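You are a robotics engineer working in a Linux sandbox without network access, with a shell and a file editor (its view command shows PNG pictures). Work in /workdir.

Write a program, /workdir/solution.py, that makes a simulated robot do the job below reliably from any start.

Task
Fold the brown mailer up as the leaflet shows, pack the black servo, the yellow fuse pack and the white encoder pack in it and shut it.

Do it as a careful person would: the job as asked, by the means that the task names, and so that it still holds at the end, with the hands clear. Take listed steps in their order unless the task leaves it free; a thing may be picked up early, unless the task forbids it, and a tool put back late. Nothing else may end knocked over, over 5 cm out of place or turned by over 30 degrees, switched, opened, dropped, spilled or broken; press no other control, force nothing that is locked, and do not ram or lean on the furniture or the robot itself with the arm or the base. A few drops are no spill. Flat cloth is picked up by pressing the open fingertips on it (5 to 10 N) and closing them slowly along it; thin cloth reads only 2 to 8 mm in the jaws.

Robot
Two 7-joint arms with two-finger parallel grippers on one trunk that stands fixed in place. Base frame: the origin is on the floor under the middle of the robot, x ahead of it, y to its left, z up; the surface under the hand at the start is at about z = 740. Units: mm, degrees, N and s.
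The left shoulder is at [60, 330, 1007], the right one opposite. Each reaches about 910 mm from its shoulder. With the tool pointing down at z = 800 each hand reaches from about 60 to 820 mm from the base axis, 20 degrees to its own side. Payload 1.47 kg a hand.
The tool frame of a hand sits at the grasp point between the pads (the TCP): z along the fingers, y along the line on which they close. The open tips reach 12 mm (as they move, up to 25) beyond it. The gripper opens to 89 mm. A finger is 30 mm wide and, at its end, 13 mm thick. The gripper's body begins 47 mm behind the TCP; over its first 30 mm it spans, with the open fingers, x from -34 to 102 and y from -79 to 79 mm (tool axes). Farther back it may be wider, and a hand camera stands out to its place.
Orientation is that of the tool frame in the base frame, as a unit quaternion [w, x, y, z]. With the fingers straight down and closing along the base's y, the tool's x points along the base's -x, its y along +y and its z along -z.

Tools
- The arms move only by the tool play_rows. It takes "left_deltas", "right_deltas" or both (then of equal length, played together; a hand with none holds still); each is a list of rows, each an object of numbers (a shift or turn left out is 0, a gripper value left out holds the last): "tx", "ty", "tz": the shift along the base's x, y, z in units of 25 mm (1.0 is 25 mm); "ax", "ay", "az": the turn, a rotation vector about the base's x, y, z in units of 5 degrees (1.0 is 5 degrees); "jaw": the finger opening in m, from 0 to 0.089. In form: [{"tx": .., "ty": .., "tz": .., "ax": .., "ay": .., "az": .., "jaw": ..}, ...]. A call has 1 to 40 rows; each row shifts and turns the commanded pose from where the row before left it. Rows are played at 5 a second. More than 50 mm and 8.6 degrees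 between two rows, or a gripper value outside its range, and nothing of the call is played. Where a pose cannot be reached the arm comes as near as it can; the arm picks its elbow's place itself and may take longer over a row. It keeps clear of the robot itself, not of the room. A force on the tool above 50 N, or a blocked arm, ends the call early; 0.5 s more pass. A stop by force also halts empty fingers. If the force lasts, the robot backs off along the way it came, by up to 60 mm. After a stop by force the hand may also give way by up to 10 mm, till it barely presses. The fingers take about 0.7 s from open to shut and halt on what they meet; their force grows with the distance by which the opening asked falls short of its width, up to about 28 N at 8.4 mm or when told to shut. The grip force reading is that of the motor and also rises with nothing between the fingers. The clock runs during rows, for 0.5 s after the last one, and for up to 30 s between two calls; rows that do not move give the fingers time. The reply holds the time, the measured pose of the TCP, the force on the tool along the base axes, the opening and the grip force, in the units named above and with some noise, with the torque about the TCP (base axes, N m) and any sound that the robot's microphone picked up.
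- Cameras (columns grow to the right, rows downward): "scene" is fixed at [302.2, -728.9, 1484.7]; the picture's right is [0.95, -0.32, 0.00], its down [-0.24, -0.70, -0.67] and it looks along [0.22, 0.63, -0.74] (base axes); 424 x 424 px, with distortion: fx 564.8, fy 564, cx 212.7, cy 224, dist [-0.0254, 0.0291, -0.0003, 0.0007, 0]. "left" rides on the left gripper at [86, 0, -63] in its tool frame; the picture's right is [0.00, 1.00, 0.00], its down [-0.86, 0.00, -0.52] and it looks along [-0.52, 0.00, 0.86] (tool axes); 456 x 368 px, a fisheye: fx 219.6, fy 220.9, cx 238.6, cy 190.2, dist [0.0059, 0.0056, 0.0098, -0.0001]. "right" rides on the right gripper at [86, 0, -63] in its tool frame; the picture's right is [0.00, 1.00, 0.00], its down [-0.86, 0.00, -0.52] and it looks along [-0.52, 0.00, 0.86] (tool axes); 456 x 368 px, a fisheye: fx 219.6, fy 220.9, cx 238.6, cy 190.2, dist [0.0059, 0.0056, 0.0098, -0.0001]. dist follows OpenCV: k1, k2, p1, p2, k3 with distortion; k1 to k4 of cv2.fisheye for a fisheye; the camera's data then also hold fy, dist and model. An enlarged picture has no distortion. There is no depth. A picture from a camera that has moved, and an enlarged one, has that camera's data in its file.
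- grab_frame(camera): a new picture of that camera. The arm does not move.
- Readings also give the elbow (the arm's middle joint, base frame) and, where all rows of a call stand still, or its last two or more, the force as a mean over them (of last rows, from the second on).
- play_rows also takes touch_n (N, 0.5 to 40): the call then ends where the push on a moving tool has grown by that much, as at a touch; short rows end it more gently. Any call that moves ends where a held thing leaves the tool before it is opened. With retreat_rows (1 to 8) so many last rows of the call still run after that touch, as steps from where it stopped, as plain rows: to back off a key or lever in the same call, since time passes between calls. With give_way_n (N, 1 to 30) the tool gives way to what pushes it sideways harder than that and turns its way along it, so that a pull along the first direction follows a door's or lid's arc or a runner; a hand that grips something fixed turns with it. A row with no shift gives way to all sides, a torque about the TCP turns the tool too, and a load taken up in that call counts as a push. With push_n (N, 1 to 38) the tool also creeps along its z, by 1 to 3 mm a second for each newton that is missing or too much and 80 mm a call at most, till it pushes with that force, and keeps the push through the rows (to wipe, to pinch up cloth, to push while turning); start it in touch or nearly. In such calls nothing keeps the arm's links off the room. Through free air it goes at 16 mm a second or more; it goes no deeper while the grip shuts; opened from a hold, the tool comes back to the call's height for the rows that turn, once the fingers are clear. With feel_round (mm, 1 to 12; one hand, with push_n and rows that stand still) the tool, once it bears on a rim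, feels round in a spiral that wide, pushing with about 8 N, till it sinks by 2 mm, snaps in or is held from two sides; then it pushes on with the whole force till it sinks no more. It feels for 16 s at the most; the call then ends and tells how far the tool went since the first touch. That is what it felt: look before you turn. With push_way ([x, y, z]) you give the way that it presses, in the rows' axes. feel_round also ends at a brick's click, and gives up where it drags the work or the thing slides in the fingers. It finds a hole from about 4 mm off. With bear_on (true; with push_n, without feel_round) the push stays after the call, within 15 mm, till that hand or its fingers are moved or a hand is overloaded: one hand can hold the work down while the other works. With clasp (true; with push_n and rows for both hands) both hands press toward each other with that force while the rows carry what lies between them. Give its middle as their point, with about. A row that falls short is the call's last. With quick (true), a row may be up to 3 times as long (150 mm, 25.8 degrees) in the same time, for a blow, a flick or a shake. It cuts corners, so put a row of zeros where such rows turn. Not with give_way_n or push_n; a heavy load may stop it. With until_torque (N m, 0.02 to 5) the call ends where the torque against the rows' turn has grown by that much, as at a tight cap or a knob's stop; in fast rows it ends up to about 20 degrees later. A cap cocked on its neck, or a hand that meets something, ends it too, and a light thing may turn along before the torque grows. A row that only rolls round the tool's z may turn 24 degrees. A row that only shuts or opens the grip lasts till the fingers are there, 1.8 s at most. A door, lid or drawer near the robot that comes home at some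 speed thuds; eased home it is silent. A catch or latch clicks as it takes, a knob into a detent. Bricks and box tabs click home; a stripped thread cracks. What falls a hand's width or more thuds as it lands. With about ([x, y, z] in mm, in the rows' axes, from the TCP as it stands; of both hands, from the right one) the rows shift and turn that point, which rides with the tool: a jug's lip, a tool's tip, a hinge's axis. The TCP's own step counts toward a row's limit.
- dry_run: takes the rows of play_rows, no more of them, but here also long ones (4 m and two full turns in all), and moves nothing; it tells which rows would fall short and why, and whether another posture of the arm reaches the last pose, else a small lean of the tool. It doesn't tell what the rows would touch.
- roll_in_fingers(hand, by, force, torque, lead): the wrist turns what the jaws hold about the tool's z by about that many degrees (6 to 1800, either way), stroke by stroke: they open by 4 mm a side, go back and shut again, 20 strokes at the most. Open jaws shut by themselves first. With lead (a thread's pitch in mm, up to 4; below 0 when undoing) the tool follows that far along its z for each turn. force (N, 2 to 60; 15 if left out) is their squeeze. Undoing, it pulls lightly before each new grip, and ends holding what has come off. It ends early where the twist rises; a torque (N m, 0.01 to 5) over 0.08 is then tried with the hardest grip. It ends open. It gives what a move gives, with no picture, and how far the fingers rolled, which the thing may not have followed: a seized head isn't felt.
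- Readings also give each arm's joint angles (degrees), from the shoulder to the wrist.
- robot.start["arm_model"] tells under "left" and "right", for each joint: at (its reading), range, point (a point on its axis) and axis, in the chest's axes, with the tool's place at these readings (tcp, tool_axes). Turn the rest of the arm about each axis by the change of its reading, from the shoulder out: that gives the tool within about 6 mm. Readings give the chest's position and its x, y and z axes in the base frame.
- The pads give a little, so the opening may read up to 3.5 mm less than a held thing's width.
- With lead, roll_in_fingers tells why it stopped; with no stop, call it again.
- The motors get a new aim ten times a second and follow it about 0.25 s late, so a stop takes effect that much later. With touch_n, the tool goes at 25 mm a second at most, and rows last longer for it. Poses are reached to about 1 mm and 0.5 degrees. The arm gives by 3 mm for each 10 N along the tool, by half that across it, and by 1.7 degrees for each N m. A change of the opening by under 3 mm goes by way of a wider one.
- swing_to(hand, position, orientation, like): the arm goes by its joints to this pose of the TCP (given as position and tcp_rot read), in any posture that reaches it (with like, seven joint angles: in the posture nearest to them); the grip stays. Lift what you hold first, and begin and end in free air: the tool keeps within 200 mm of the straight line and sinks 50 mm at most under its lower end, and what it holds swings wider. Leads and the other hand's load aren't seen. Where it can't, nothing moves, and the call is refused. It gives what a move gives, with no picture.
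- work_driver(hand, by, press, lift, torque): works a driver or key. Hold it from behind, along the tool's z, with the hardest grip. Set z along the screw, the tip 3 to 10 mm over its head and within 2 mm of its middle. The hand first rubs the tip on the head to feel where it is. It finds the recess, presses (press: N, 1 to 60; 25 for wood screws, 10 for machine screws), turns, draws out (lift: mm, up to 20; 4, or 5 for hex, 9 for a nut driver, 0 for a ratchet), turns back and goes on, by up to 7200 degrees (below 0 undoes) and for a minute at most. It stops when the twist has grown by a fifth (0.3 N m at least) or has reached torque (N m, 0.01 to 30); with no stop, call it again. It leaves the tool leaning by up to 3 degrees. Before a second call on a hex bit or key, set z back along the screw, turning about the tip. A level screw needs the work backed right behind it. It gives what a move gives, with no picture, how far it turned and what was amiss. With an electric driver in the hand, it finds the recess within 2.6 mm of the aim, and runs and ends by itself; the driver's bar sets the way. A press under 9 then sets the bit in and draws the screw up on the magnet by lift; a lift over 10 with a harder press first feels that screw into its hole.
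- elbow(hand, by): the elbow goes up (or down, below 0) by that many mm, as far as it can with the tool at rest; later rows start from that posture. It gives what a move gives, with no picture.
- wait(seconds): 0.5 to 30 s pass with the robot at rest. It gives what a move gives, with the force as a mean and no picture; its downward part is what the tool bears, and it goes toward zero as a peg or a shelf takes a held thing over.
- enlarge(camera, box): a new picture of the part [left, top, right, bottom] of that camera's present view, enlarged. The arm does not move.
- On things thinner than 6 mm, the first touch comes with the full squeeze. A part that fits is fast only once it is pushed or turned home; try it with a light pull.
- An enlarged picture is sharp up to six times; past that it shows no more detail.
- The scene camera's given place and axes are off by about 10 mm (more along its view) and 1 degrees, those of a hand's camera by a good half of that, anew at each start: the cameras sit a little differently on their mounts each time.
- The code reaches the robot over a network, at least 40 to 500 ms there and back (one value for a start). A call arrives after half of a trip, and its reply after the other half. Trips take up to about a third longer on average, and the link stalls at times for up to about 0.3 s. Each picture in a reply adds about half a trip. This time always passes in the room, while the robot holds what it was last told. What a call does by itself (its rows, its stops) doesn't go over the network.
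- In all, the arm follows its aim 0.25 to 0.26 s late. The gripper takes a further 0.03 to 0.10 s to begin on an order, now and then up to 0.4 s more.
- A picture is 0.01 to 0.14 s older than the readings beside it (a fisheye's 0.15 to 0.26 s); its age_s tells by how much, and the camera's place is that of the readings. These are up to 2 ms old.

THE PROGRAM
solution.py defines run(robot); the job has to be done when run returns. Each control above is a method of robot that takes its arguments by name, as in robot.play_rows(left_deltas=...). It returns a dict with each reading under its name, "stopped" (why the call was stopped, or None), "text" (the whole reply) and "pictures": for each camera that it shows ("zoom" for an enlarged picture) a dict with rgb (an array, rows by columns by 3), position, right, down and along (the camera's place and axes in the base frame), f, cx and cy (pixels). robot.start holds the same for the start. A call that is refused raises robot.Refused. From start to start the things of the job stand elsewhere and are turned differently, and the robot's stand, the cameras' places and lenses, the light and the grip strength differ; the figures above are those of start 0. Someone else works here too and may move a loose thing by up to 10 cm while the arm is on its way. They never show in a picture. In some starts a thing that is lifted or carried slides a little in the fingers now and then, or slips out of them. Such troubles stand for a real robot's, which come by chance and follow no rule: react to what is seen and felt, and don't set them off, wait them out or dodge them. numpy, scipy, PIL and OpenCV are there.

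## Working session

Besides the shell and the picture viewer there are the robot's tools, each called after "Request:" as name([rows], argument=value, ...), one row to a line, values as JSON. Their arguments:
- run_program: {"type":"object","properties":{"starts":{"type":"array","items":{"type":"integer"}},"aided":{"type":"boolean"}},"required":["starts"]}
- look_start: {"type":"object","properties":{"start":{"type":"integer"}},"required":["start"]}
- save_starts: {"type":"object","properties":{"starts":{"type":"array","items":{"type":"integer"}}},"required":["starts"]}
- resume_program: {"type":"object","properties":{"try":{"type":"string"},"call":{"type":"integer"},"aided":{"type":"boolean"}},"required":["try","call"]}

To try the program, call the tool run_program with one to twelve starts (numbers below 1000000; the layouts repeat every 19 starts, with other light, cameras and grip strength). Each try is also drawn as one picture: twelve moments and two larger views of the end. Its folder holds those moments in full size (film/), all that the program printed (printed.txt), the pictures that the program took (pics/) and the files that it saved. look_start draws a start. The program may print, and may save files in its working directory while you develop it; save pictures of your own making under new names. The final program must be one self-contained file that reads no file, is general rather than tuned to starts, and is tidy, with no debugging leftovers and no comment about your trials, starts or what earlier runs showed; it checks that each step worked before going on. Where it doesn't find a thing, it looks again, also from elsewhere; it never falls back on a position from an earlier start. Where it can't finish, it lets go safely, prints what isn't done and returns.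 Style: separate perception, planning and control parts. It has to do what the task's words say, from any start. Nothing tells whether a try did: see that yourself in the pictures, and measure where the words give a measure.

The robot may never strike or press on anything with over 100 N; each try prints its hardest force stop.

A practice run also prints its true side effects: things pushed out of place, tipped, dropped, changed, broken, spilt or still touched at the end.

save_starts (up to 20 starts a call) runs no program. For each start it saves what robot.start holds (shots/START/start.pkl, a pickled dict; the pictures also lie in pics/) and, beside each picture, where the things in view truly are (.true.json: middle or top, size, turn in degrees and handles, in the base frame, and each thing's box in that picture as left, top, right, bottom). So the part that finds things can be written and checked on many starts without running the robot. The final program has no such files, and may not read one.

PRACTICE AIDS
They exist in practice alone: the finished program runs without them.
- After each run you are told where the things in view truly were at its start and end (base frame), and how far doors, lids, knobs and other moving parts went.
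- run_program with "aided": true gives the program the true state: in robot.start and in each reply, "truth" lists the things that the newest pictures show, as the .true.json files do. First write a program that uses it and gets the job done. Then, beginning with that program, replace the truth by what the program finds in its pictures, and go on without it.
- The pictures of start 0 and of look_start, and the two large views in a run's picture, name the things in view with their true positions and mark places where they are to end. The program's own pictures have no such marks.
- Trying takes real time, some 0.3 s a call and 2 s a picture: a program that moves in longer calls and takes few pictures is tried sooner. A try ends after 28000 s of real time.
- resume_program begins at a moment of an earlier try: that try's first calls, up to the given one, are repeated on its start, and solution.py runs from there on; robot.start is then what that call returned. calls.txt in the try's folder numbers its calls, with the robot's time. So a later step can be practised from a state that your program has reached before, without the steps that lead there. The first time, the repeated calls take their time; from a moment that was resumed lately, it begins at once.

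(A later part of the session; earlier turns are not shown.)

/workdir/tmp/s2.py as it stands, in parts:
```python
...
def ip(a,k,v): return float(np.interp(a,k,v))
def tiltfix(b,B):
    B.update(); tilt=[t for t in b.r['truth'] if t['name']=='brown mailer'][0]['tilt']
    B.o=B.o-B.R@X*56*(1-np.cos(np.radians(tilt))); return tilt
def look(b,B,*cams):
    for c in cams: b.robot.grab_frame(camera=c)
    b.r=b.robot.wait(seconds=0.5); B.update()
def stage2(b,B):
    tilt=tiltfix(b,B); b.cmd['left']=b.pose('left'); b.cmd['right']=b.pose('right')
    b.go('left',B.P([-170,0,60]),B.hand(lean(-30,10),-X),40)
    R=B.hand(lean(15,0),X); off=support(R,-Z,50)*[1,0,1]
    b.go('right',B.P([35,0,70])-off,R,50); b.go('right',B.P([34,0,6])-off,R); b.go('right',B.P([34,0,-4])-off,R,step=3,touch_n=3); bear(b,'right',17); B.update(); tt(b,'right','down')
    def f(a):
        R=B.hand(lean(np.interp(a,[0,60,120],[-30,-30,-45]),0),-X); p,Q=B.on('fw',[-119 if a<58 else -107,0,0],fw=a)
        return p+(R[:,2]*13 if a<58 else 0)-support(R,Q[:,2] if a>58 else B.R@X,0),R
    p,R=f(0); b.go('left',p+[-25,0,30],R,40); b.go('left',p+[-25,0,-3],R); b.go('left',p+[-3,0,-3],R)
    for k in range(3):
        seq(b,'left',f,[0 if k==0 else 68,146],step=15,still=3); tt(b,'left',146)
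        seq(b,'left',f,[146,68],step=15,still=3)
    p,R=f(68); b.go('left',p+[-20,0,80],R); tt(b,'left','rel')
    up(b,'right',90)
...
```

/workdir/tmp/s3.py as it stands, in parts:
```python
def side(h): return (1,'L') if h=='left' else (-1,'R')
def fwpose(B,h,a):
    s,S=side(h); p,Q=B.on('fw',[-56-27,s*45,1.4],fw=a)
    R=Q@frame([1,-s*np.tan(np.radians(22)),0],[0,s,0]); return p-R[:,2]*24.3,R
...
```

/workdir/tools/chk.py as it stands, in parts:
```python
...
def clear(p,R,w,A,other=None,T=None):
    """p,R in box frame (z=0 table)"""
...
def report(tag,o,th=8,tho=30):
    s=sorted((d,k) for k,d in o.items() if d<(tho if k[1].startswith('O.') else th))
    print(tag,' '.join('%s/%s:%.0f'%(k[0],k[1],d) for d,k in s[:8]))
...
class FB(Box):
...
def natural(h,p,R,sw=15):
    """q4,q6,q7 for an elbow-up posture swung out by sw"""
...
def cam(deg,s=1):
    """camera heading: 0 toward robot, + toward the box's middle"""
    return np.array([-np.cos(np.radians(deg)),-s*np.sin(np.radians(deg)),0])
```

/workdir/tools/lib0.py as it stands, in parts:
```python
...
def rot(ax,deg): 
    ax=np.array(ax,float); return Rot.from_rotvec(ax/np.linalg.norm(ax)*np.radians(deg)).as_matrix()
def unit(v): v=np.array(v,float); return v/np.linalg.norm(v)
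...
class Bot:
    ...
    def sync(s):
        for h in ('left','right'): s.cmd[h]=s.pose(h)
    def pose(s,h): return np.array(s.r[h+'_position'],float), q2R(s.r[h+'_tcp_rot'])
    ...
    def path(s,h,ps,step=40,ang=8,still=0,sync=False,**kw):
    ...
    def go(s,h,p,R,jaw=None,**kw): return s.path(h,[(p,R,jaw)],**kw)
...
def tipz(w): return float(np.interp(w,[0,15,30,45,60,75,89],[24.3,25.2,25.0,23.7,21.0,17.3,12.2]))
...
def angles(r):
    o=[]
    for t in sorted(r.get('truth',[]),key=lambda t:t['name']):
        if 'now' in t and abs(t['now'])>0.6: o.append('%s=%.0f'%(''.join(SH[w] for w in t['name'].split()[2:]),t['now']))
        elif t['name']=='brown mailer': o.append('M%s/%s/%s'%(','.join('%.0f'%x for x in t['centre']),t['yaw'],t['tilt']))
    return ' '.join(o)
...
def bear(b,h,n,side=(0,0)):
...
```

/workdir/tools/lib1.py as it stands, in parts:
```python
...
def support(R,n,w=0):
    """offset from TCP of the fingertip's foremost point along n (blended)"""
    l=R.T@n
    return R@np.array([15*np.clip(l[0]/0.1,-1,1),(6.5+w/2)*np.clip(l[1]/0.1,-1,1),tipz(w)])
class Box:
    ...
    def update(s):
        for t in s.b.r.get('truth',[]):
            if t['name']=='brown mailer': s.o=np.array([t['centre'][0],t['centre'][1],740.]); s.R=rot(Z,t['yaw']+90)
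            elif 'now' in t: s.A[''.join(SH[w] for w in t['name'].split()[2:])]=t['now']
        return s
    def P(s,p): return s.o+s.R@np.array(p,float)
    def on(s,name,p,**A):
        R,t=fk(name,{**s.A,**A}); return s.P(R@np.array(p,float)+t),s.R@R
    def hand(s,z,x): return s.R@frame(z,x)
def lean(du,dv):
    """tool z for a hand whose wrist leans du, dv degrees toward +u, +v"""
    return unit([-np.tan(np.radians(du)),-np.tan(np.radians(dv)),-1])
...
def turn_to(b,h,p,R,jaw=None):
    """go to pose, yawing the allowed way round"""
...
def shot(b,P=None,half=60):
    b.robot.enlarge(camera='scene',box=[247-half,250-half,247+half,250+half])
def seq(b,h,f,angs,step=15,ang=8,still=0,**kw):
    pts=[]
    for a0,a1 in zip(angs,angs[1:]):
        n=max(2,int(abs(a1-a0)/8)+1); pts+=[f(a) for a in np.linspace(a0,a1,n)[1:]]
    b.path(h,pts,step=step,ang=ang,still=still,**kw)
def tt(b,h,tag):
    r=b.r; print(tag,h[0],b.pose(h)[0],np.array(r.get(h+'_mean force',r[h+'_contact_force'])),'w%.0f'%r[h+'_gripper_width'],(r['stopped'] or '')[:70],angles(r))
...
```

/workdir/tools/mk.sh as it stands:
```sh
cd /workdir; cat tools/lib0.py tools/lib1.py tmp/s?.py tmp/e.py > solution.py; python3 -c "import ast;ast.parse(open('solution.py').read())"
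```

View /workdir/runs/030_start9/film.png

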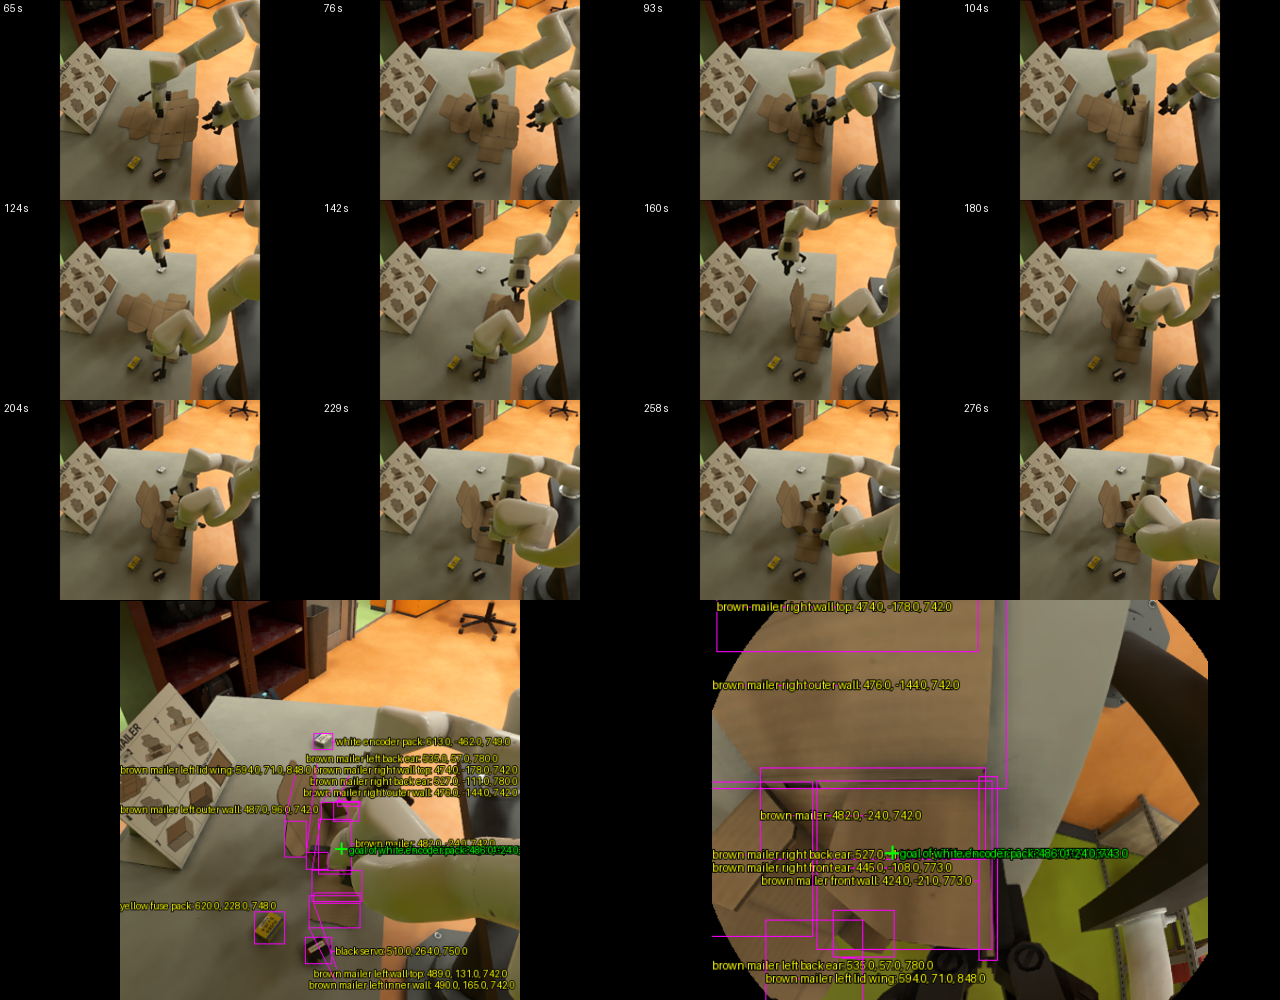

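```bash
cd /workdir; cat > tmp/s4.py <<'E'
def reraise(b,B,h):
    s,S=side(h); R=B.hand(lean(-5,s*35),X)
    def f(a):
        p,Q=B.on('tuck',[250,s*50,0],bw=a); return p-support(R,Q[:,2]),R
    p=f(42)[0]; turn_to(b,h,p+B.R@np.array([-30,s*90,70]),R,0); b.go(h,p+B.R@np.array([0,s*60,30]),R); b.go(h,p,R)
    seq(b,h,f,[42,96],step=30,still=3); tt(b,h,'raise'); seq(b,h,f,[96,66],step=30,still=2); b.go(h,f(66)[0]+B.R@np.array([0,s*80,50]),R); tt(b,h,'rel')
def turned(B,pose,P,ax,deg):
    Q=rot(B.R@ax,deg); c=B.P(P); return c+Q@(pose[0]-c),Q@pose[1]
def chainpose(B,h,a):
    s,S=side(h); k=[15,60,90]
    R=B.hand(lean(0,s*ip(a,k,[30,28,3])),cam(ip(a,k,[70,40,12]),s)); u=ip(a,k,[-25,-15,0])
    A={S+'ow':a,S+'wt':0,S+'iw':0}
    if a<60:
        p,Q=B.on(S+'iw',[u,s*222.5,0],**A); d=R[:,2]; m=unit(np.cross(B.R@X,d)); m*=np.sign(m[2])
        return p+d*22-support(R,m),R
    p,Q=B.on(S+'iw',[u,s*200,0],**A); return p-support(R,Q[:,2]),R
def rollpose(B,h,a):
    s,S=side(h); R=B.hand(-Z,cam(ip(a,[0,60],[12,0]),s))
    p,Q=B.on(S+'iw',[0,s*200,0],**{S+'ow':91,S+'wt':a/2,S+'iw':a/2}); return p+B.R@Y*s*(6.5+30)+[0,0,tipz(60)],R
def straddle(B,h,a):
    s,S=side(h); R=B.hand(-Z,-X); t=np.radians(180-a)
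    vi=79.6-43*np.sin(t); z=66-45*np.cos(t); vo=ip(a,[100,125],[100,90]); w=vo-vi
    return B.P([0,s*(vi+vo)/2,z+tipz(w)]),R,w
def chain(b,B,h,H):
    s,S=side(h); base=b.cmd[H]
    p,R=chainpose(B,h,11); p=p+B.R@Y*s*4
    turn_to(b,h,p-R[:,2]*90+B.R@Y*s*10,R,0)
    b.path(H,[turned(B,base,[56,0,0],Y,t) for t in (7,14,21)],still=2); tt(b,H,'tilt')
    b.go(h,p,R); seq(b,h,lambda a:chainpose(B,h,a),[11,20],step=10); tt(b,h,'hook')
    b.path(H,[turned(B,base,[56,0,0],Y,t) for t in (14,7,0)],still=2); tt(b,H,'down')
    seq(b,h,lambda a:chainpose(B,h,a),[20,55],step=15,still=2); tt(b,h,55)
    seq(b,h,lambda a:chainpose(B,h,a),[55,90],step=15,still=2); tt(b,h,90)
    p,R=rollpose(B,h,-15); b.go(h,p,R,60,step=8); tt(b,h,'open')
    seq(b,h,lambda a:rollpose(B,h,a),[-15,45],step=10,still=2); tt(b,h,'r45')
    seq(b,h,lambda a:rollpose(B,h,a),[45,85],step=10,still=2); tt(b,h,'r85')
    for a in (100,125,145,160,172):
        b.go(h,*straddle(B,h,a),step=6,still=2); tt(b,h,a)
    p,R,w=straddle(B,h,180); b.go(h,p,R,0,still=5); tt(b,h,'sq'); print([l for l in b.r['text'].split('\n') if 'click' in l or 'sound' in l or 'hear' in l])
    b.path(h,[(p,R,40)],still=3); tt(b,h,'open'); b.go(h,p+[0,0,90],R); tt(b,h,'up')
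E
cat > tmp/e.py <<'E'
def run(robot):
    b=Bot(robot); B=Box(b); look(b,B,'left','right')
    b.cmd['right']=fwpose(B,'right',90); b.go('right',b.cmd['right'][0]-[0,0,1],b.cmd['right'][1]) if 0 else None
    b.sync(); p,R=fwpose(B,'right',90); b.go('right',p-[0,0,1],R)
    reraise(b,B,'left'); chain(b,B,'left','right'); shot(b,half=75); b.robot.grab_frame(camera='left')
E
cat > tmp/c1.py <<'E'
exec(open('/workdir/tools/chk.py').read())
for f in ('s2','s3','s4'): exec(open('/workdir/tmp/%s.py'%f).read())
h='left'; A=dict(fw=90,bw=80,lid=8,Rfe=90,Rbe=90,Lfe=90,Lbe=90); B=FB(**A)
ph,Rh=fwpose(B,'right',90)
for a in (11,20,40,59,61,75,90):
    p,R=chainpose(B,h,a); report('ch %d %s'%(a,p),clear(p,R,0,{**A,'Low':a},(ph,Rh,3)),8,40); print('      ',natural(h,p+[480,0,740],R)[0])
for a in (0,45,85):
    p,R=rollpose(B,h,a); report('ro %d %s'%(a,p),clear(p,R,60,{**A,'Low':90,'Lwt':a/2,'Liw':a/2},(ph,Rh,3)),8,40); print('      ',natural(h,p+[480,0,740],R)[0])
for a in (100,125,145,172):
    p,R,w=straddle(B,h,a); report('st %d %s %.0f'%(a,p,w),clear(p,R,w,{**A,'Low':90,'Lwt':a/2,'Liw':a/2},(ph,Rh,3)),8,40)
E
python3 tmp/c1.py; sh tools/mk.sh
```

```text
ch 11 [-25.2 235.6  19.5] pad+/table:-10 pad-/table:-8 pad-/Liw:-0 back+/table:0 pad+/Liw:2 back-/table:4 back-/Liw:4
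       [ 135.4  -20.8 -133.2  142.4   34.5   27.1 -144. ]
ch 20 [-23.  230.2  40. ] pad-/Liw:-0 pad+/Liw:3 back-/Liw:4
       [ 128.7  -18.6 -125.8  142.6   31.4   29.2 -143.1]
ch 40 [-14.7 206.7  81.2] pad-/Liw:-0 back-/Liw:2 pad+/Liw:4
       [ 116.7  -15.9 -110.1  141.2   26.    33.  -146.9]
ch 59 [ -7.2 172.1 111.3] back-/Liw:-1 pad-/Liw:0 pad+/Liw:5
       [ 113.1  -15.  -101.2  138.7   22.7   34.9 -150.4]
ch 61 [ -6.1 167.1 113.9] back-/Liw:-1 pad-/Liw:-0 pad+/Liw:5
       [ 113.7  -15.  -100.8  138.3   21.    34.9 -149.3]
ch 75 [  3.3 136.7 129.4] back-/Liw:-2 pad-/Liw:0 pad+/Liw:6
       [ 125.   -15.  -104.4  132.2    0.1   38.8 -135.4]
ch 90 [ 13.3 100.1 137.2] back-/Liw:-3 pad-/Liw:0 pad+/Liw:6
       [ 151.4  -17.  -121.7  121.2  -15.7   49.2 -129.5]
ro 0 [  0.  123.9 134.4] pad-/Liw:-4 back-/Liw:-3
       [ 142.   -15.7 -113.4  124.8  -18.8   50.3 -128. ]
ro 45 [  0.   91.7 122.1] pad-/Liw:-1 back-/Liw:0
       [ 156.3  -17.7 -124.3  122.2  -19.3   49.3 -133.4]
ro 85 [ 0.  77.3 95.3] pad-/Liw:-1 back-/Liw:7
       [ 166.2  -20.5 -133.3  121.8  -20.8   45.8 -134.1]
st 100 [ 0.  68.6 78.5] 63 pad-/Liw:-4 back-/Liw:6 horn-/O.body2:32 horn-/O.box:36
st 125 [ 0.  67.2 63.8] 46 pad-/Liw:-2 pad+/Low:1 pad+/Lwt:1 pad+/Lfe:4 pad+/Lbe:4 pad+/Liw:7 back+/Low:7 back+/Lwt:7
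st 145 [ 0.  72.5 53.7] 35 pad-/Liw:-1 pad+/Lwt:1 pad+/Low:1 pad+/Lfe:4 pad+/Lbe:4 back+/Lwt:7 back+/Low:7 pad+/Liw:7
st 172 [ 0.  81.8 46.6] 16 pad-/Liw:0 pad+/Low:1 pad+/Lfe:4 pad+/Lbe:4 pad+/Lwt:4 link+/Lwt:6 link+/Low:6 back+/Low:7
```

```bash
cd /workdir; python3 - <<'E'
s=open('tmp/s4.py').read()
a=s.index("    p,R=chainpose(B,h,11)"); b=s.index("    seq(b,h,lambda a:chainpose(B,h,a),[55,90]")
s=s[:a]+"""    p,R=chainpose(B,h,19); p=p+B.R@Y*s*8
    turn_to(b,h,p-R[:,2]*90+B.R@Y*s*10,R,0)
    b.path(H,[turned(B,base,[0,-88*s,0],X*s,t) for t in (4.5,9)],still=2); tt(b,H,'tilt')
    b.go(h,p,R); b.go(h,*chainpose(B,h,31),step=8,still=1); tt(b,h,'hook')
    b.path(H,[turned(B,base,[0,-88*s,0],X*s,t) for t in (4.5,0)],still=2); tt(b,H,'down')
    seq(b,h,lambda a:chainpose(B,h,a),[31,55],step=15,still=2); tt(b,h,55)
"""+s[b:]
open('tmp/s4.py','w').write(s)
E
sh tools/mk.sh
```

```text
(no output)
```

Request:
resume_program(try="030_start9", call=120, aided=true)

```text
start 9: the program ran to its end; ended at 325 s after 30 calls; force stops 1, the hardest at 50 N; side effects: none; picture: runs/031_start9/film.png
truly, at the start (base frame, mm): brown mailer middle [539.0, -54.0, 741.0], turned -90.0 degrees; black servo middle [510.0, 264.0, 750.0], turned 41.0 degrees; brown mailer inside top [543.0, -54.0, 743.0], turned -90.0 degrees; yellow fuse pack middle [620.0, 228.0, 748.0], turned 67.0 degrees; white encoder pack middle [613.0, -462.0, 749.0], turned -114.0 degrees; brown mailer left front ear middle [452.0, 56.0, 741.0], turned to -0.0 degrees (shut 90.0, open 0.0); brown mailer left inner wall middle [538.0, 135.0, 741.0], turned to 0.0 degrees (shut 90.0, open 0.0); brown mailer left wall top middle [538.0, 101.0, 741.0], turned to 0.0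 degrees (shut 90.0, open 0.0); brown mailer left outer wall middle [538.0, 66.0, 741.0], turned to -0.0 degrees (shut 90.0, open 0.0); brown mailer right front ear middle [453.0, -164.0, 741.0], turned to -0.0 degrees (shut 90.0, open 0.0); brown mailer right outer wall middle [539.0, -174.0, 741.0], turned to -0.0 degrees (shut 90.0, open 0.0); brown mailer right wall top middle [539.0, -209.0, 741.0], turned to 0.0 degrees (shut 90.0, open 0.0); brown mailer front wall middle [451.0, -54.0, 741.0], turned to 0.0 degrees (shut 90.0, open 0.0); brown mailer right inner wall middle [540.0, -243.0, 741.0], turned to 0.0 degrees (shut 90.0, open 0.0); brown mailer left back ear middle [625.0, 57.0, 741.0], turned to 0.0 degrees (shut 90.0, open 0.0); brown mailer right back ear middle [626.0, -163.0, 741.0], turned to 0.0 degrees (shut 90.0, open 0.0)
truly, at the end (base frame, mm): brown mailer middle [574.0, 9.0, 741.0], turned -81.0 degrees; black servo middle [514.0, 253.0, 750.0], turned 40.0 degrees; brown mailer inside top [578.0, 10.0, 743.0], turned -81.0 degrees; yellow fuse pack middle [623.0, 229.0, 748.0], turned 69.0 degrees; brown mailer front wall middle [502.0, -2.0, 768.0], turned to 57.8 degrees (shut 90.0, open 0.0); brown mailer right front ear middle [519.0, -110.0, 767.0], turned to 1.3 degrees (shut 90.0, open 0.0); brown mailer left front ear middle [486.0, 107.0, 767.0], turned to -0.4 degrees (shut 90.0, open 0.0); brown mailer right outer wall middle [592.0, -109.0, 742.0], turned to 0.3 degrees (shut 90.0, open 0.0); brown mailer left outer wall middle [556.0, 128.0, 742.0], turned to 0.0 degrees (shut 90.0, open 0.0); brown mailer left wall top middle [551.0, 162.0, 742.0], turned to 0.6 degrees (shut 90.0, open 0.0); brown mailer right wall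 top middle [597.0, -144.0, 742.0], turned to 0.2 degrees (shut 90.0, open 0.0); brown mailer left back ear middle [640.0, 131.0, 755.0], turned to -0.7 degrees (shut 90.0, open 0.0); brown mailer left inner wall middle [545.0, 196.0, 742.0], turned to 0.8 degrees (shut 90.0, open 0.0); brown mailer right inner wall middle [603.0, -178.0, 742.0], turned to 0.1 degrees (shut 90.0, open 0.0); brown mailer back wall middle [658.0, 22.0, 756.0], turned to 27.0 degrees (shut 90.0, open 0.0); brown mailer right back ear middle [673.0, -87.0, 755.0], turned to 0.3 degrees (shut 90.0, open 0.0)
truly, parts that move: brown mailer left front ear turns from 90 (shut) to 0 (open) degrees: -0 at the start, -1.1 to -0 on the way, -0.4 at the end; brown mailer left inner wall turns from 90 (shut) to 0 (open) degrees: 0 at the start, 0 to 2.3 on the way, 0.8 at the end; brown mailer left wall top turns from 90 (shut) to 0 (open) degrees: 0 at the start, -0.2 to 2.4 on the way, 0.6 at the end; brown mailer left outer wall turns from 90 (shut) to 0 (open) degrees: -0 at the start, -0.1 to 6.1 on the way, 0 at the end; brown mailer right front ear turns from 90 (shut) to 0 (open) degrees: -0 at the start, -7 to 1.3 on the way, 1.3 at the end; brown mailer right outer wall turns from 90 (shut) to 0 (open) degrees: -0 at the start, -1.9 to 1.1 on the way, 0.3 at the end; brown mailer right wall top turns from 90 (shut) to 0 (open) degrees: 0 at the start, -0.1 to 0.2 on the way, 0.2 at the end; brown mailer front wall turns from 90 (shut) to 0 (open) degrees: 0 at the start, 0 to 132.1 on the way, 57.8 at the end
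raise l [583.4  59.7 959.5] [-0.4 -0.  -0.1] w0  M574,10,741/-81.0/0 bw=27 fw=58 Lbe=-1 Rfe=1
rel l [683.6 146.3 987.6] [-1.1  0.1  0. ] w0  M574,10,741/-81.0/0 bw=27 fw=58 Rfe=1
tilt r [475.6 -61.2 794.9] [0.1 0.1 0.1] w0  M574,10,741/-81.0/0 bw=27 fw=58 Lbe=-1 Liw=1 Rfe=1
hook l [516.1 218.9 805.8] [-0.6  0.5 -0.1] w0  M574,9,741/-81.0/0 bw=27 fw=58 Lbe=-1 Liw=1 Rfe=1
down r [476.5 -53.3 789.8] [ 0.1  0.1 -0. ] w0  M574,9,741/-81.0/0 bw=27 fw=58 Lbe=-1 Liw=1 Rfe=1
55 l [525.8 179.8 849. ] [ 0.  -0.2  0.2] w0  M574,9,741/-81.0/0 bw=27 fw=58 Lbe=-1 Liw=1 Rfe=1
90 l [545.9  98.7 879.7] [ 0.2 -0.1 -0.1] w0  M574,9,741/-81.0/0 bw=27 fw=58 Lbe=-1 Liw=1 Rfe=1
open l [534.1 134.9 874.4] [-0.2 -0.1 -0.2] w60  M574,9,741/-81.0/0 bw=27 fw=58 Lbe=-1 Liw=1 Rfe=1
r45 l [533.6  90.8 864.1] [-0.  -0.1 -0. ] w60  M574,9,741/-81.0/0 bw=27 fw=58 Lbe=-1 Liw=1 Rfe=1
r85 l [532.5  76.2 837.2] [0.3 0.  0.1] w60  M574,9,741/-81.0/0 bw=27 fw=58 Lbe=-1 Liw=1 Rfe=1
100 l [532.6  67.5 820.4] [-0.3 -0.1 -0. ] w62  M574,9,741/-81.0/0 bw=27 fw=58 Lbe=-1 Liw=1 Rfe=1
125 l [533.1  65.8 806.3] [ 0.1 -0.5 -0.1] w46  M574,9,741/-81.0/0 bw=27 fw=58 Lbe=-1 Liw=1 Rfe=1
145 l [533.3  71.4 796.5] [-0.  -0.1  0.2] w34  M574,9,741/-81.0/0 bw=27 fw=58 Lbe=-1 Liw=1 Rfe=1
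160 l [532.4  76.4 790.9] [ 0.1 -0.2 -0. ] w24  M574,9,741/-81.0/0 bw=27 fw=58 Lbe=-1 Liw=1 Rfe=1
172 l [533.2  80.6 789.2] [0.  0.  0.1] w16  M574,9,741/-81.0/0 bw=27 fw=58 Lbe=-1 Liw=1 Rfe=1
sq l [533.1  83.8 788.2] [ 0.1  0.1 -0.1] w0  M574,9,741/-81.0/0 bw=27 fw=58 Lbe=-1 Liw=1 Rfe=1
[]
open l [533.   83.7 788.2] [-0.2 -0.   0. ] w40  M574,9,741/-81.0/0 bw=27 fw=58 Lbe=-1 Liw=1 Rfe=1
up l [533.8  84.5 878.5] [0.2 1.  0.1] w40  M574,9,741/-81.0/0 bw=27 fw=58 Lbe=-1 Liw=1 Rfe=1
```

```bash
cd /workdir; cat > tmp/e.py <<'E'
def t2(b,tag):
    r=b.r; F=lambda h:np.array(r.get(h+'_mean force',r[h+'_contact_force']))
    print(tag,'L',b.pose('left')[0],F('left'),'R',b.pose('right')[0],F('right'),'w%.0f'%r['right_gripper_width'],(r['stopped'] or '')[:60],angles(r))
def run(robot):
    b=Bot(robot); B=Box(b)
    tiltfix(b,B)
    b.go('left',B.P([-170,25,60]),B.hand(lean(-30,15),-X),0)
    R=B.hand(lean(12,0),X); off=support(R,-Z,50)*[1,0,1]
    b.go('right',B.P([35,0,70])-off,R,50); b.go('right',B.P([34,0,6])-off,R); b.go('right',B.P([34,0,-4])-off,R,step=3,touch_n=3); t2(b,'touch')
    b.go('right',b.pose('right')[0]-[0,0,3.5],R,still=4); B.update(); t2(b,'press')
    def f(a):
        R=B.hand(lean(ip(a,[0,60,120],[-30,-30,-42]),15),-X); p,Q=B.on('fw',[-119 if a<58 else -107,25,0],fw=a)
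        return p+(R[:,2]*13 if a<58 else 0)-support(R,Q[:,2] if a>58 else B.R@X,0),R
    p,R=f(0); b.go('left',p+[-25,0,30],R); b.go('left',p+[-25,0,-3],R); b.go('left',p+[-3,0,-3],R)
    for a0,a1 in ((0,30),(30,60),(60,90),(90,120),(120,130)):
        seq(b,'left',f,[a0,a1],still=4); t2(b,a1)
    print(b.r['left_joint angles'])
    seq(b,'left',f,[130,155],step=2.5,touch_n=3); t2(b,'touch'); b.r=robot.wait(seconds=0.6); t2(b,'w')
    top=b.pose('left')
    def back(a): 
        b.go('left',*f(125)); seq(b,'left',f,[125,a],still=3)
    def fwd(a): 
        seq(b,'left',f,[a,125]); b.go('left',*top,still=4)
    back(62); t2(b,'rel')
    fwd(62); t2(b,'top')
    for k in range(4): back(112); fwd(112)
    back(62); t2(b,'rel small')
    for k in range(4): fwd(62); back(62); t2(b,'rel full')
    fwd(62); b.r=robot.wait(seconds=30); back(62); t2(b,'dwell')
E
sh tools/mk.sh
```

```text
(no output)
```

Request:
resume_program(try="025_start9", call=34, aided=true)

```text
start 9: the program ran to its end; ended at 188 s after 58 calls; force stops 0; side effects: mailer is still touched; picture: runs/032_start9/film.png
truly, at the start (base frame, mm): brown mailer middle [539.0, -54.0, 741.0], turned -90.0 degrees; black servo middle [510.0, 264.0, 750.0], turned 41.0 degrees; brown mailer inside top [543.0, -54.0, 743.0], turned -90.0 degrees; yellow fuse pack middle [620.0, 228.0, 748.0], turned 67.0 degrees; white encoder pack middle [613.0, -462.0, 749.0], turned -114.0 degrees; brown mailer left front ear middle [452.0, 56.0, 741.0], turned to -0.0 degrees (shut 90.0, open 0.0); brown mailer left inner wall middle [538.0, 135.0, 741.0], turned to 0.0 degrees (shut 90.0, open 0.0); brown mailer left wall top middle [538.0, 101.0, 741.0], turned to 0.0 degrees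 (shut 90.0, open 0.0); brown mailer left outer wall middle [538.0, 66.0, 741.0], turned to -0.0 degrees (shut 90.0, open 0.0); brown mailer right front ear middle [453.0, -164.0, 741.0], turned to -0.0 degrees (shut 90.0, open 0.0); brown mailer right outer wall middle [539.0, -174.0, 741.0], turned to -0.0 degrees (shut 90.0, open 0.0); brown mailer right wall top middle [539.0, -209.0, 741.0], turned to 0.0 degrees (shut 90.0, open 0.0); brown mailer front wall middle [451.0, -54.0, 741.0], turned to 0.0 degrees (shut 90.0, open 0.0); brown mailer right inner wall middle [540.0, -243.0, 741.0], turned to 0.0 degrees (shut 90.0, open 0.0); brown mailer left back ear middle [625.0, 57.0, 741.0], turned to 0.0 degrees (shut 90.0, open 0.0); brown mailer right back ear middle [626.0, -163.0, 741.0], turned to 0.0 degrees (shut 90.0, open 0.0)
truly, at the end (base frame, mm): brown mailer middle [533.0, -11.0, 741.0], turned -96.0 degrees; black servo middle [510.0, 264.0, 750.0], turned 41.0 degrees; brown mailer inside top [537.0, -12.0, 743.0], turned -96.0 degrees; yellow fuse pack middle [620.0, 228.0, 748.0], turned 67.0 degrees; white encoder pack middle [613.0, -462.0, 749.0], turned -114.0 degrees; brown mailer front wall middle [468.0, -4.0, 771.0], turned to 73.6 degrees (shut 90.0, open 0.0); brown mailer right front ear middle [456.0, -113.0, 770.0], turned to -0.7 degrees (shut 90.0, open 0.0); brown mailer right outer wall middle [520.0, -131.0, 742.0], turned to 0.0 degrees (shut 90.0, open 0.0); brown mailer back wall middle [618.0, -21.0, 755.0], turned to 26.2 degrees (shut 90.0, open 0.0); brown mailer left front ear middle [480.0, 105.0, 770.0], turned to -0.7 degrees (shut 90.0, open 0.0); brown mailer right wall top middle [516.0, -165.0, 742.0],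 turned to -0.0 degrees (shut 90.0, open 0.0); brown mailer left outer wall middle [546.0, 108.0, 742.0], turned to 0.0 degrees (shut 90.0, open 0.0); brown mailer right back ear middle [604.0, -130.0, 755.0], turned to 0.3 degrees (shut 90.0, open 0.0); brown mailer left back ear middle [628.0, 89.0, 755.0], turned to 0.1 degrees (shut 90.0, open 0.0); brown mailer right inner wall middle [512.0, -199.0, 742.0], turned to -0.0 degrees (shut 90.0, open 0.0); brown mailer left wall top middle [550.0, 143.0, 742.0], turned to -0.0 degrees (shut 90.0, open 0.0)
truly, parts that move: brown mailer left front ear turns from 90 (shut) to 0 (open) degrees: -0 at the start, -0.8 to -0 on the way, -0.7 at the end; brown mailer left inner wall turns from 90 (shut) to 0 (open) degrees: 0 at the start, 0 to 0 on the way, 0 at the end; brown mailer left wall top turns from 90 (shut) to 0 (open) degrees: 0 at the start, 0 to 0 on the way, -0 at the end; brown mailer left outer wall turns from 90 (shut) to 0 (open) degrees: -0 at the start, -0 to 2.1 on the way, 0 at the end; brown mailer right front ear turns from 90 (shut) to 0 (open) degrees: -0 at the start, -0.8 to -0 on the way, -0.7 at the end; brown mailer right outer wall turns from 90 (shut) to 0 (open) degrees: -0 at the start, -0 to 2 on the way, 0 at the end; brown mailer right wall top turns from 90 (shut) to 0 (open) degrees: 0 at the start, 0 to 0 on the way, -0 at the end; brown mailer front wall turns from 90 (shut) to 0 (open) degrees: 0 at the start, 0 to 133.6 on the way, 73.6 at the end
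touch L [302.9   5.5 800.9] [-0.5 -0.1 -0.3] R [495.4 -25.8 768.4] [-0.3  0.1  0.1] w50 stopped in row 3 (right hand): the force on the tool changed M472,-25,741/-92.0/0 bw=25 fw=1
press L [302.8   5.5 801. ] [ 0.1 -0.  -0.2] R [495.8 -25.4 768.1] [-2.4 -1.1  6.2] w50  M472,-24,741/-92.0/0 bw=25 fw=1
30 L [339.4   5.5 773.9] [-4.7  0.6 -0.4] R [499.3 -25.3 771.1] [ 1.6 -1.   9. ] w51  M476,-24,750/-92.0/8 bw=25 fw=4 Low=1 Row=1
60 L [360.7  12.6 796.4] [-6.  -1.4 -0.2] R [502.1 -25.4 772.8] [5.7 0.5 9.4] w50  M482,-23,752/-94.0/11 bw=25 fw=25 Low=2 Row=2
90 L [385.2   7.2 802.3] [-5.5  2.6 -0.7] R [502.  -25.5 772.8] [5.6 0.4 9.1] w50  M481,-23,752/-94.0/11 bw=25 fw=52 Low=2 Row=2
120 L [410.8  -0.5 796.2] [-4.6  2.2 -0. ] R [501.5 -26.  771.7] [5.7 0.  7.8] w49  M481,-23,750/-94.0/8 bw=25 fw=105 Low=2 Row=2
130 L [421.   -0.9 792.5] [-2.7  0.1  0.7] R [496.9 -25.8 767.7] [ 1.1 -0.1  5.8] w52  M492,-23,741/-97.0/0 bw=25 fw=106 Rfe=-1
[34.6, 14.9, 9.3, 136.8, -122.1, 21.8, -16.6]
touch L [457.7   1.6 797.3] [-1.   0.7  1.8] R [498.1 -25.7 768.6] [1.1 0.4 0.8] w48 stopped in row 18 (left hand): the force on the tool changed M495,-22,741/-99.0/0 bw=26 fw=134 Lfe=-1 Rfe=-1
w L [456.4   1.7 796.7] [-0.9 -0.   2.2] R [498.1 -25.7 768.6] [ 0.5 -0.2  1. ] w48  M495,-22,741/-99.0/0 bw=26 fw=133 Lfe=-1 Rfe=-1
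rel L [366.1  14.6 796.6] [-0.  -0.2  0.2] R [497.7 -25.7 768.5] [ 0.1  0.1 -0.2] w50  M506,-24,742/-98.0/0 bw=26 fw=74 Lfe=-1 Rfe=-1
top L [454.4   2.8 795.7] [-1.9 -0.2 -0.3] R [498.9 -25.8 769.4] [ 2.4 -0.   1.5] w50  M531,-23,742/-99.0/1 bw=25 fw=97 Lfe=-1 Rfe=-1
rel small L [366.   14.5 796.2] [0.2 0.1 0. ] R [498.5 -25.7 768.3] [ 0. -0.  0.] w50  M532,-18,741/-98.0/0 bw=26 fw=74 Lfe=-1 Rfe=-1
rel full L [365.6  15.  796.3] [0.1 0.  0.1] R [498.3 -25.6 768.2] [ 0.5 -0.   0.1] w50  M533,-16,741/-97.0/0 bw=26 fw=74 Lfe=-1 Rfe=-1
rel full L [365.6  14.6 796.7] [0.1 0.1 0.2] R [498.2 -25.6 768.5] [ 0.3 -0.   0.5] w50  M533,-15,741/-97.0/0 bw=26 fw=74 Lfe=-1 Rfe=-1
rel full L [365.6  14.2 796.5] [-0.1  0.2  0.2] R [498.3 -25.7 768.4] [-0.1 -0.  -0. ] w50  M533,-14,741/-97.0/0 bw=26 fw=74 Lfe=-1 Rfe=-1
rel full L [365.9  14.7 796.7] [-0.2  0.1 -0.3] R [498.5 -25.6 768.3] [-0.  -0.1  0. ] w50  M533,-13,741/-97.0/0 bw=26 fw=74 Lfe=-1 Rfe=-1
dwell L [366.   14.4 796.8] [-0.2  0.1  0. ] R [498.2 -25.5 768.4] [ 0.  0. -0.] w50  M533,-11,741/-96.0/0 bw=26 fw=74 Lfe=-1 Rfe=-1
```

```bash
cd /workdir; python3 - <<'E'
s=open('tmp/e.py').read()
s=s.replace("b.go('right',b.pose('right')[0]-[0,0,3.5],R,still=4)","bear(b,'right',17)")
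s=s.replace("B.P([35,0,70])","B.P([22,0,80])").replace("B.P([34,0,6])","B.P([20,0,6])").replace("B.P([34,0,-4])","B.P([20,0,-4])").replace("lean(12,0)","lean(18,0)")
s=s.replace("[-30,-30,-42]),15)","[-30,-30,-42]),20)").replace("-107,25,0]","-107,30,0]")
open('tmp/e.py','w').write(s)
E
sh tools/mk.sh
```

```text
(no output)
```

Request:
resume_program(try="025_start9", call=34, aided=true)

```text
start 9: the program ran to its end; ended at 190 s after 61 calls; force stops 0; side effects: mailer is still touched; picture: runs/033_start9/film.png
truly, at the start (base frame, mm): brown mailer middle [539.0, -54.0, 741.0], turned -90.0 degrees; black servo middle [510.0, 264.0, 750.0], turned 41.0 degrees; brown mailer inside top [543.0, -54.0, 743.0], turned -90.0 degrees; yellow fuse pack middle [620.0, 228.0, 748.0], turned 67.0 degrees; white encoder pack middle [613.0, -462.0, 749.0], turned -114.0 degrees; brown mailer left front ear middle [452.0, 56.0, 741.0], turned to -0.0 degrees (shut 90.0, open 0.0); brown mailer left inner wall middle [538.0, 135.0, 741.0], turned to 0.0 degrees (shut 90.0, open 0.0); brown mailer left wall top middle [538.0, 101.0, 741.0], turned to 0.0 degrees (shut 90.0, open 0.0); brown mailer left outer wall middle [538.0, 66.0, 741.0], turned to -0.0 degrees (shut 90.0, open 0.0); brown mailer right front ear middle [453.0, -164.0, 741.0], turned to -0.0 degrees (shut 90.0, open 0.0); brown mailer right outer wall middle [539.0, -174.0, 741.0], turned to -0.0 degrees (shut 90.0, open 0.0); brown mailer right wall top middle [539.0, -209.0, 741.0], turned to 0.0 degrees (shut 90.0, open 0.0); brown mailer front wall middle [451.0, -54.0, 741.0], turned to 0.0 degrees (shut 90.0, open 0.0); brown mailer right inner wall middle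 [540.0, -243.0, 741.0], turned to 0.0 degrees (shut 90.0, open 0.0); brown mailer left back ear middle [625.0, 57.0, 741.0], turned to 0.0 degrees (shut 90.0, open 0.0); brown mailer right back ear middle [626.0, -163.0, 741.0], turned to 0.0 degrees (shut 90.0, open 0.0)
truly, at the end (base frame, mm): brown mailer middle [476.0, -23.0, 741.0], turned -92.0 degrees; black servo middle [510.0, 264.0, 750.0], turned 41.0 degrees; brown mailer inside top [480.0, -23.0, 743.0], turned -92.0 degrees; yellow fuse pack middle [620.0, 228.0, 748.0], turned 67.0 degrees; white encoder pack middle [613.0, -462.0, 749.0], turned -114.0 degrees; brown mailer front wall middle [414.0, -21.0, 772.0], turned to 80.5 degrees (shut 90.0, open 0.0); brown mailer back wall middle [561.0, -26.0, 755.0], turned to 25.7 degrees (shut 90.0, open 0.0); brown mailer left front ear middle [418.0, 89.0, 771.0], turned to -1.3 degrees (shut 90.0, open 0.0); brown mailer right outer wall middle [472.0, -143.0, 742.0], turned to 0.0 degrees (shut 90.0, open 0.0); brown mailer left outer wall middle [480.0, 97.0, 742.0], turned to 0.0 degrees (shut 90.0, open 0.0); brown mailer right back ear middle [555.0, -136.0, 755.0], turned to 0.3 degrees (shut 90.0, open 0.0); brown mailer right front ear middle [410.0, -131.0, 771.0], turned to -1.3 degrees (shut 90.0, open 0.0); brown mailer left back ear middle [563.0, 84.0, 755.0], turned to 0.1 degrees (shut 90.0, open 0.0); brown mailer lid middle [639.0, -28.0, 792.0], turned to -0.5 degrees (shut 90.0, open 0.0); brown mailer right wall top middle [470.0, -178.0, 742.0], turned to -0.0 degrees (shut 90.0, open 0.0); brown mailer left wall top middle [481.0, 132.0, 742.0], turned to -0.0 degrees (shut 90.0, open 0.0)
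truly, parts that move: brown mailer left front ear turns from 90 (shut) to 0 (open) degrees: -0 at the start, -3.3 to -0 on the way, -1.3 at the end; brown mailer left inner wall turns from 90 (shut) to 0 (open) degrees: 0 at the start, 0 to 0 on the way, 0 at the end; brown mailer left wall top turns from 90 (shut) to 0 (open) degrees: 0 at the start, 0 to 0 on the way, -0 at the end; brown mailer left outer wall turns from 90 (shut) to 0 (open) degrees: -0 at the start, -0 to 1.1 on the way, 0 at the end; brown mailer right front ear turns from 90 (shut) to 0 (open) degrees: -0 at the start, -3.3 to -0 on the way, -1.3 at the end; brown mailer right outer wall turns from 90 (shut) to 0 (open) degrees: -0 at the start, -0 to 1.1 on the way, 0 at the end; brown mailer right wall top turns from 90 (shut) to 0 (open) degrees: 0 at the start, 0 to 0 on the way, -0 at the end; brown mailer front wall turns from 90 (shut) to 0 (open) degrees: 0 at the start, 0 to 136.4 on the way, 80.5 at the end
touch L [303.    5.8 800.5] [ 0.6 -0.1  0.7] R [484.2 -24.6 769.2] [-0.1 -0.8  0.6] w50 stopped in row 3 (right hand): the force on the tool changed M472,-24,741/-92.0/0 bw=26 fw=1
press L [302.8   5.7 800.6] [ 0.  -0.1  0.2] R [486.  -25.  768.4] [-1.1 -0.6 16.4] w51  M474,-23,741/-92.0/0 bw=26 fw=1
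30 L [342.3  13.2 773.4] [-4.9  0.8 -1.8] R [486.2 -25.1 768.4] [-0.9 -0.3 16. ] w51  M474,-23,741/-92.0/0 bw=26 fw=28
60 L [365.6  20.4 795.3] [-2.9 -1.2 -1.6] R [486.5 -25.  768.4] [-0.1 -0.  16.1] w51  M475,-23,741/-92.0/0 bw=26 fw=58
90 L [390.2  14.4 802.4] [-2.6  1.1 -0.3] R [486.9 -25.1 768.3] [-0.9 -0.1 17.2] w51  M475,-23,741/-92.0/0 bw=26 fw=88
120 L [414.7   6.2 797.7] [-2.9  1.2  1. ] R [486.9 -25.1 768.3] [-0.9 -0.2 16.4] w51  M475,-23,741/-92.0/0 bw=26 fw=118
130 L [422.6   5.4 792.9] [-3.4  0.7  0.4] R [487.  -25.1 768.3] [-0.9 -0.1 16.1] w51  M475,-23,741/-92.0/0 bw=26 fw=128
[32.5, 14.4, 9.5, 137.0, -135.1, 19.5, -2.5]
touch L [431.5   5.8 793.2] [-0.9 -0.7  2.6] R [487.  -25.1 768.3] [-1.9 -0.5 16.2] w51 stopped in row 6 (left hand): the force on the tool changed  M475,-23,741/-92.0/0 bw=26 fw=135 Lfe=-2 Rfe=-2
w L [431.8   5.8 792.7] [-1.5  0.7  3.5] R [487.  -25.1 768.3] [-0.6  0.2 16.3] w51  M475,-23,741/-92.0/0 bw=26 fw=136 Lfe=-2 Rfe=-2
rel L [369.4  21.6 793.6] [-0.2  0.2  0.5] R [487.1 -25.1 768.3] [-0.7  0.1 16.6] w51  M475,-23,741/-92.0/0 bw=26 fw=76 Lfe=-1 Rfe=-1
top L [429.5   5.2 789.7] [-4.7  0.3  1.3] R [487.1 -25.1 768.3] [-0.4 -0.  16.2] w51  M475,-23,741/-92.0/0 bw=26 fw=136 Lfe=-3 Rfe=-3
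rel small L [369.5  21.4 793.4] [ 0.1 -0.1 -0.1] R [487.3 -25.2 768.3] [-0.3  0.  16.1] w51  M475,-23,741/-92.0/0 bw=26 fw=80 Lfe=-1 Rfe=-1
rel full L [368.9  21.8 793.9] [-0.1 -0.  -0.1] R [487.3 -25.  768.3] [ 0.4 -0.8 17.8] w51  M475,-23,741/-92.0/0 bw=26 fw=80 Lfe=-1 Rfe=-1
rel full L [369.5  21.5 794.1] [-0.2 -0.2 -0.1] R [487.4 -25.  768.3] [-0.  -0.7 17.8] w51  M475,-23,741/-92.0/0 bw=26 fw=80 Lfe=-1 Rfe=-1
rel full L [369.   21.3 793.5] [ 0.2  0.  -0.2] R [487.4 -25.  768.2] [ 0.2 -0.6 17.8] w51  M475,-23,741/-92.0/0 bw=26 fw=80 Lfe=-1 Rfe=-1
rel full L [369.4  21.5 793.5] [-0.4  0.   0. ] R [487.5 -25.1 768.2] [ 0.4 -0.8 17.7] w51  M475,-23,741/-92.0/0 bw=26 fw=80 Lfe=-1 Rfe=-1
dwell L [369.   21.8 794. ] [0.2 0.2 0.2] R [487.8 -25.  768.2] [ 0.8 -0.6 17.3] w51  M476,-23,741/-92.0/0 bw=26 fw=80 Lfe=-1 Rfe=-1
```

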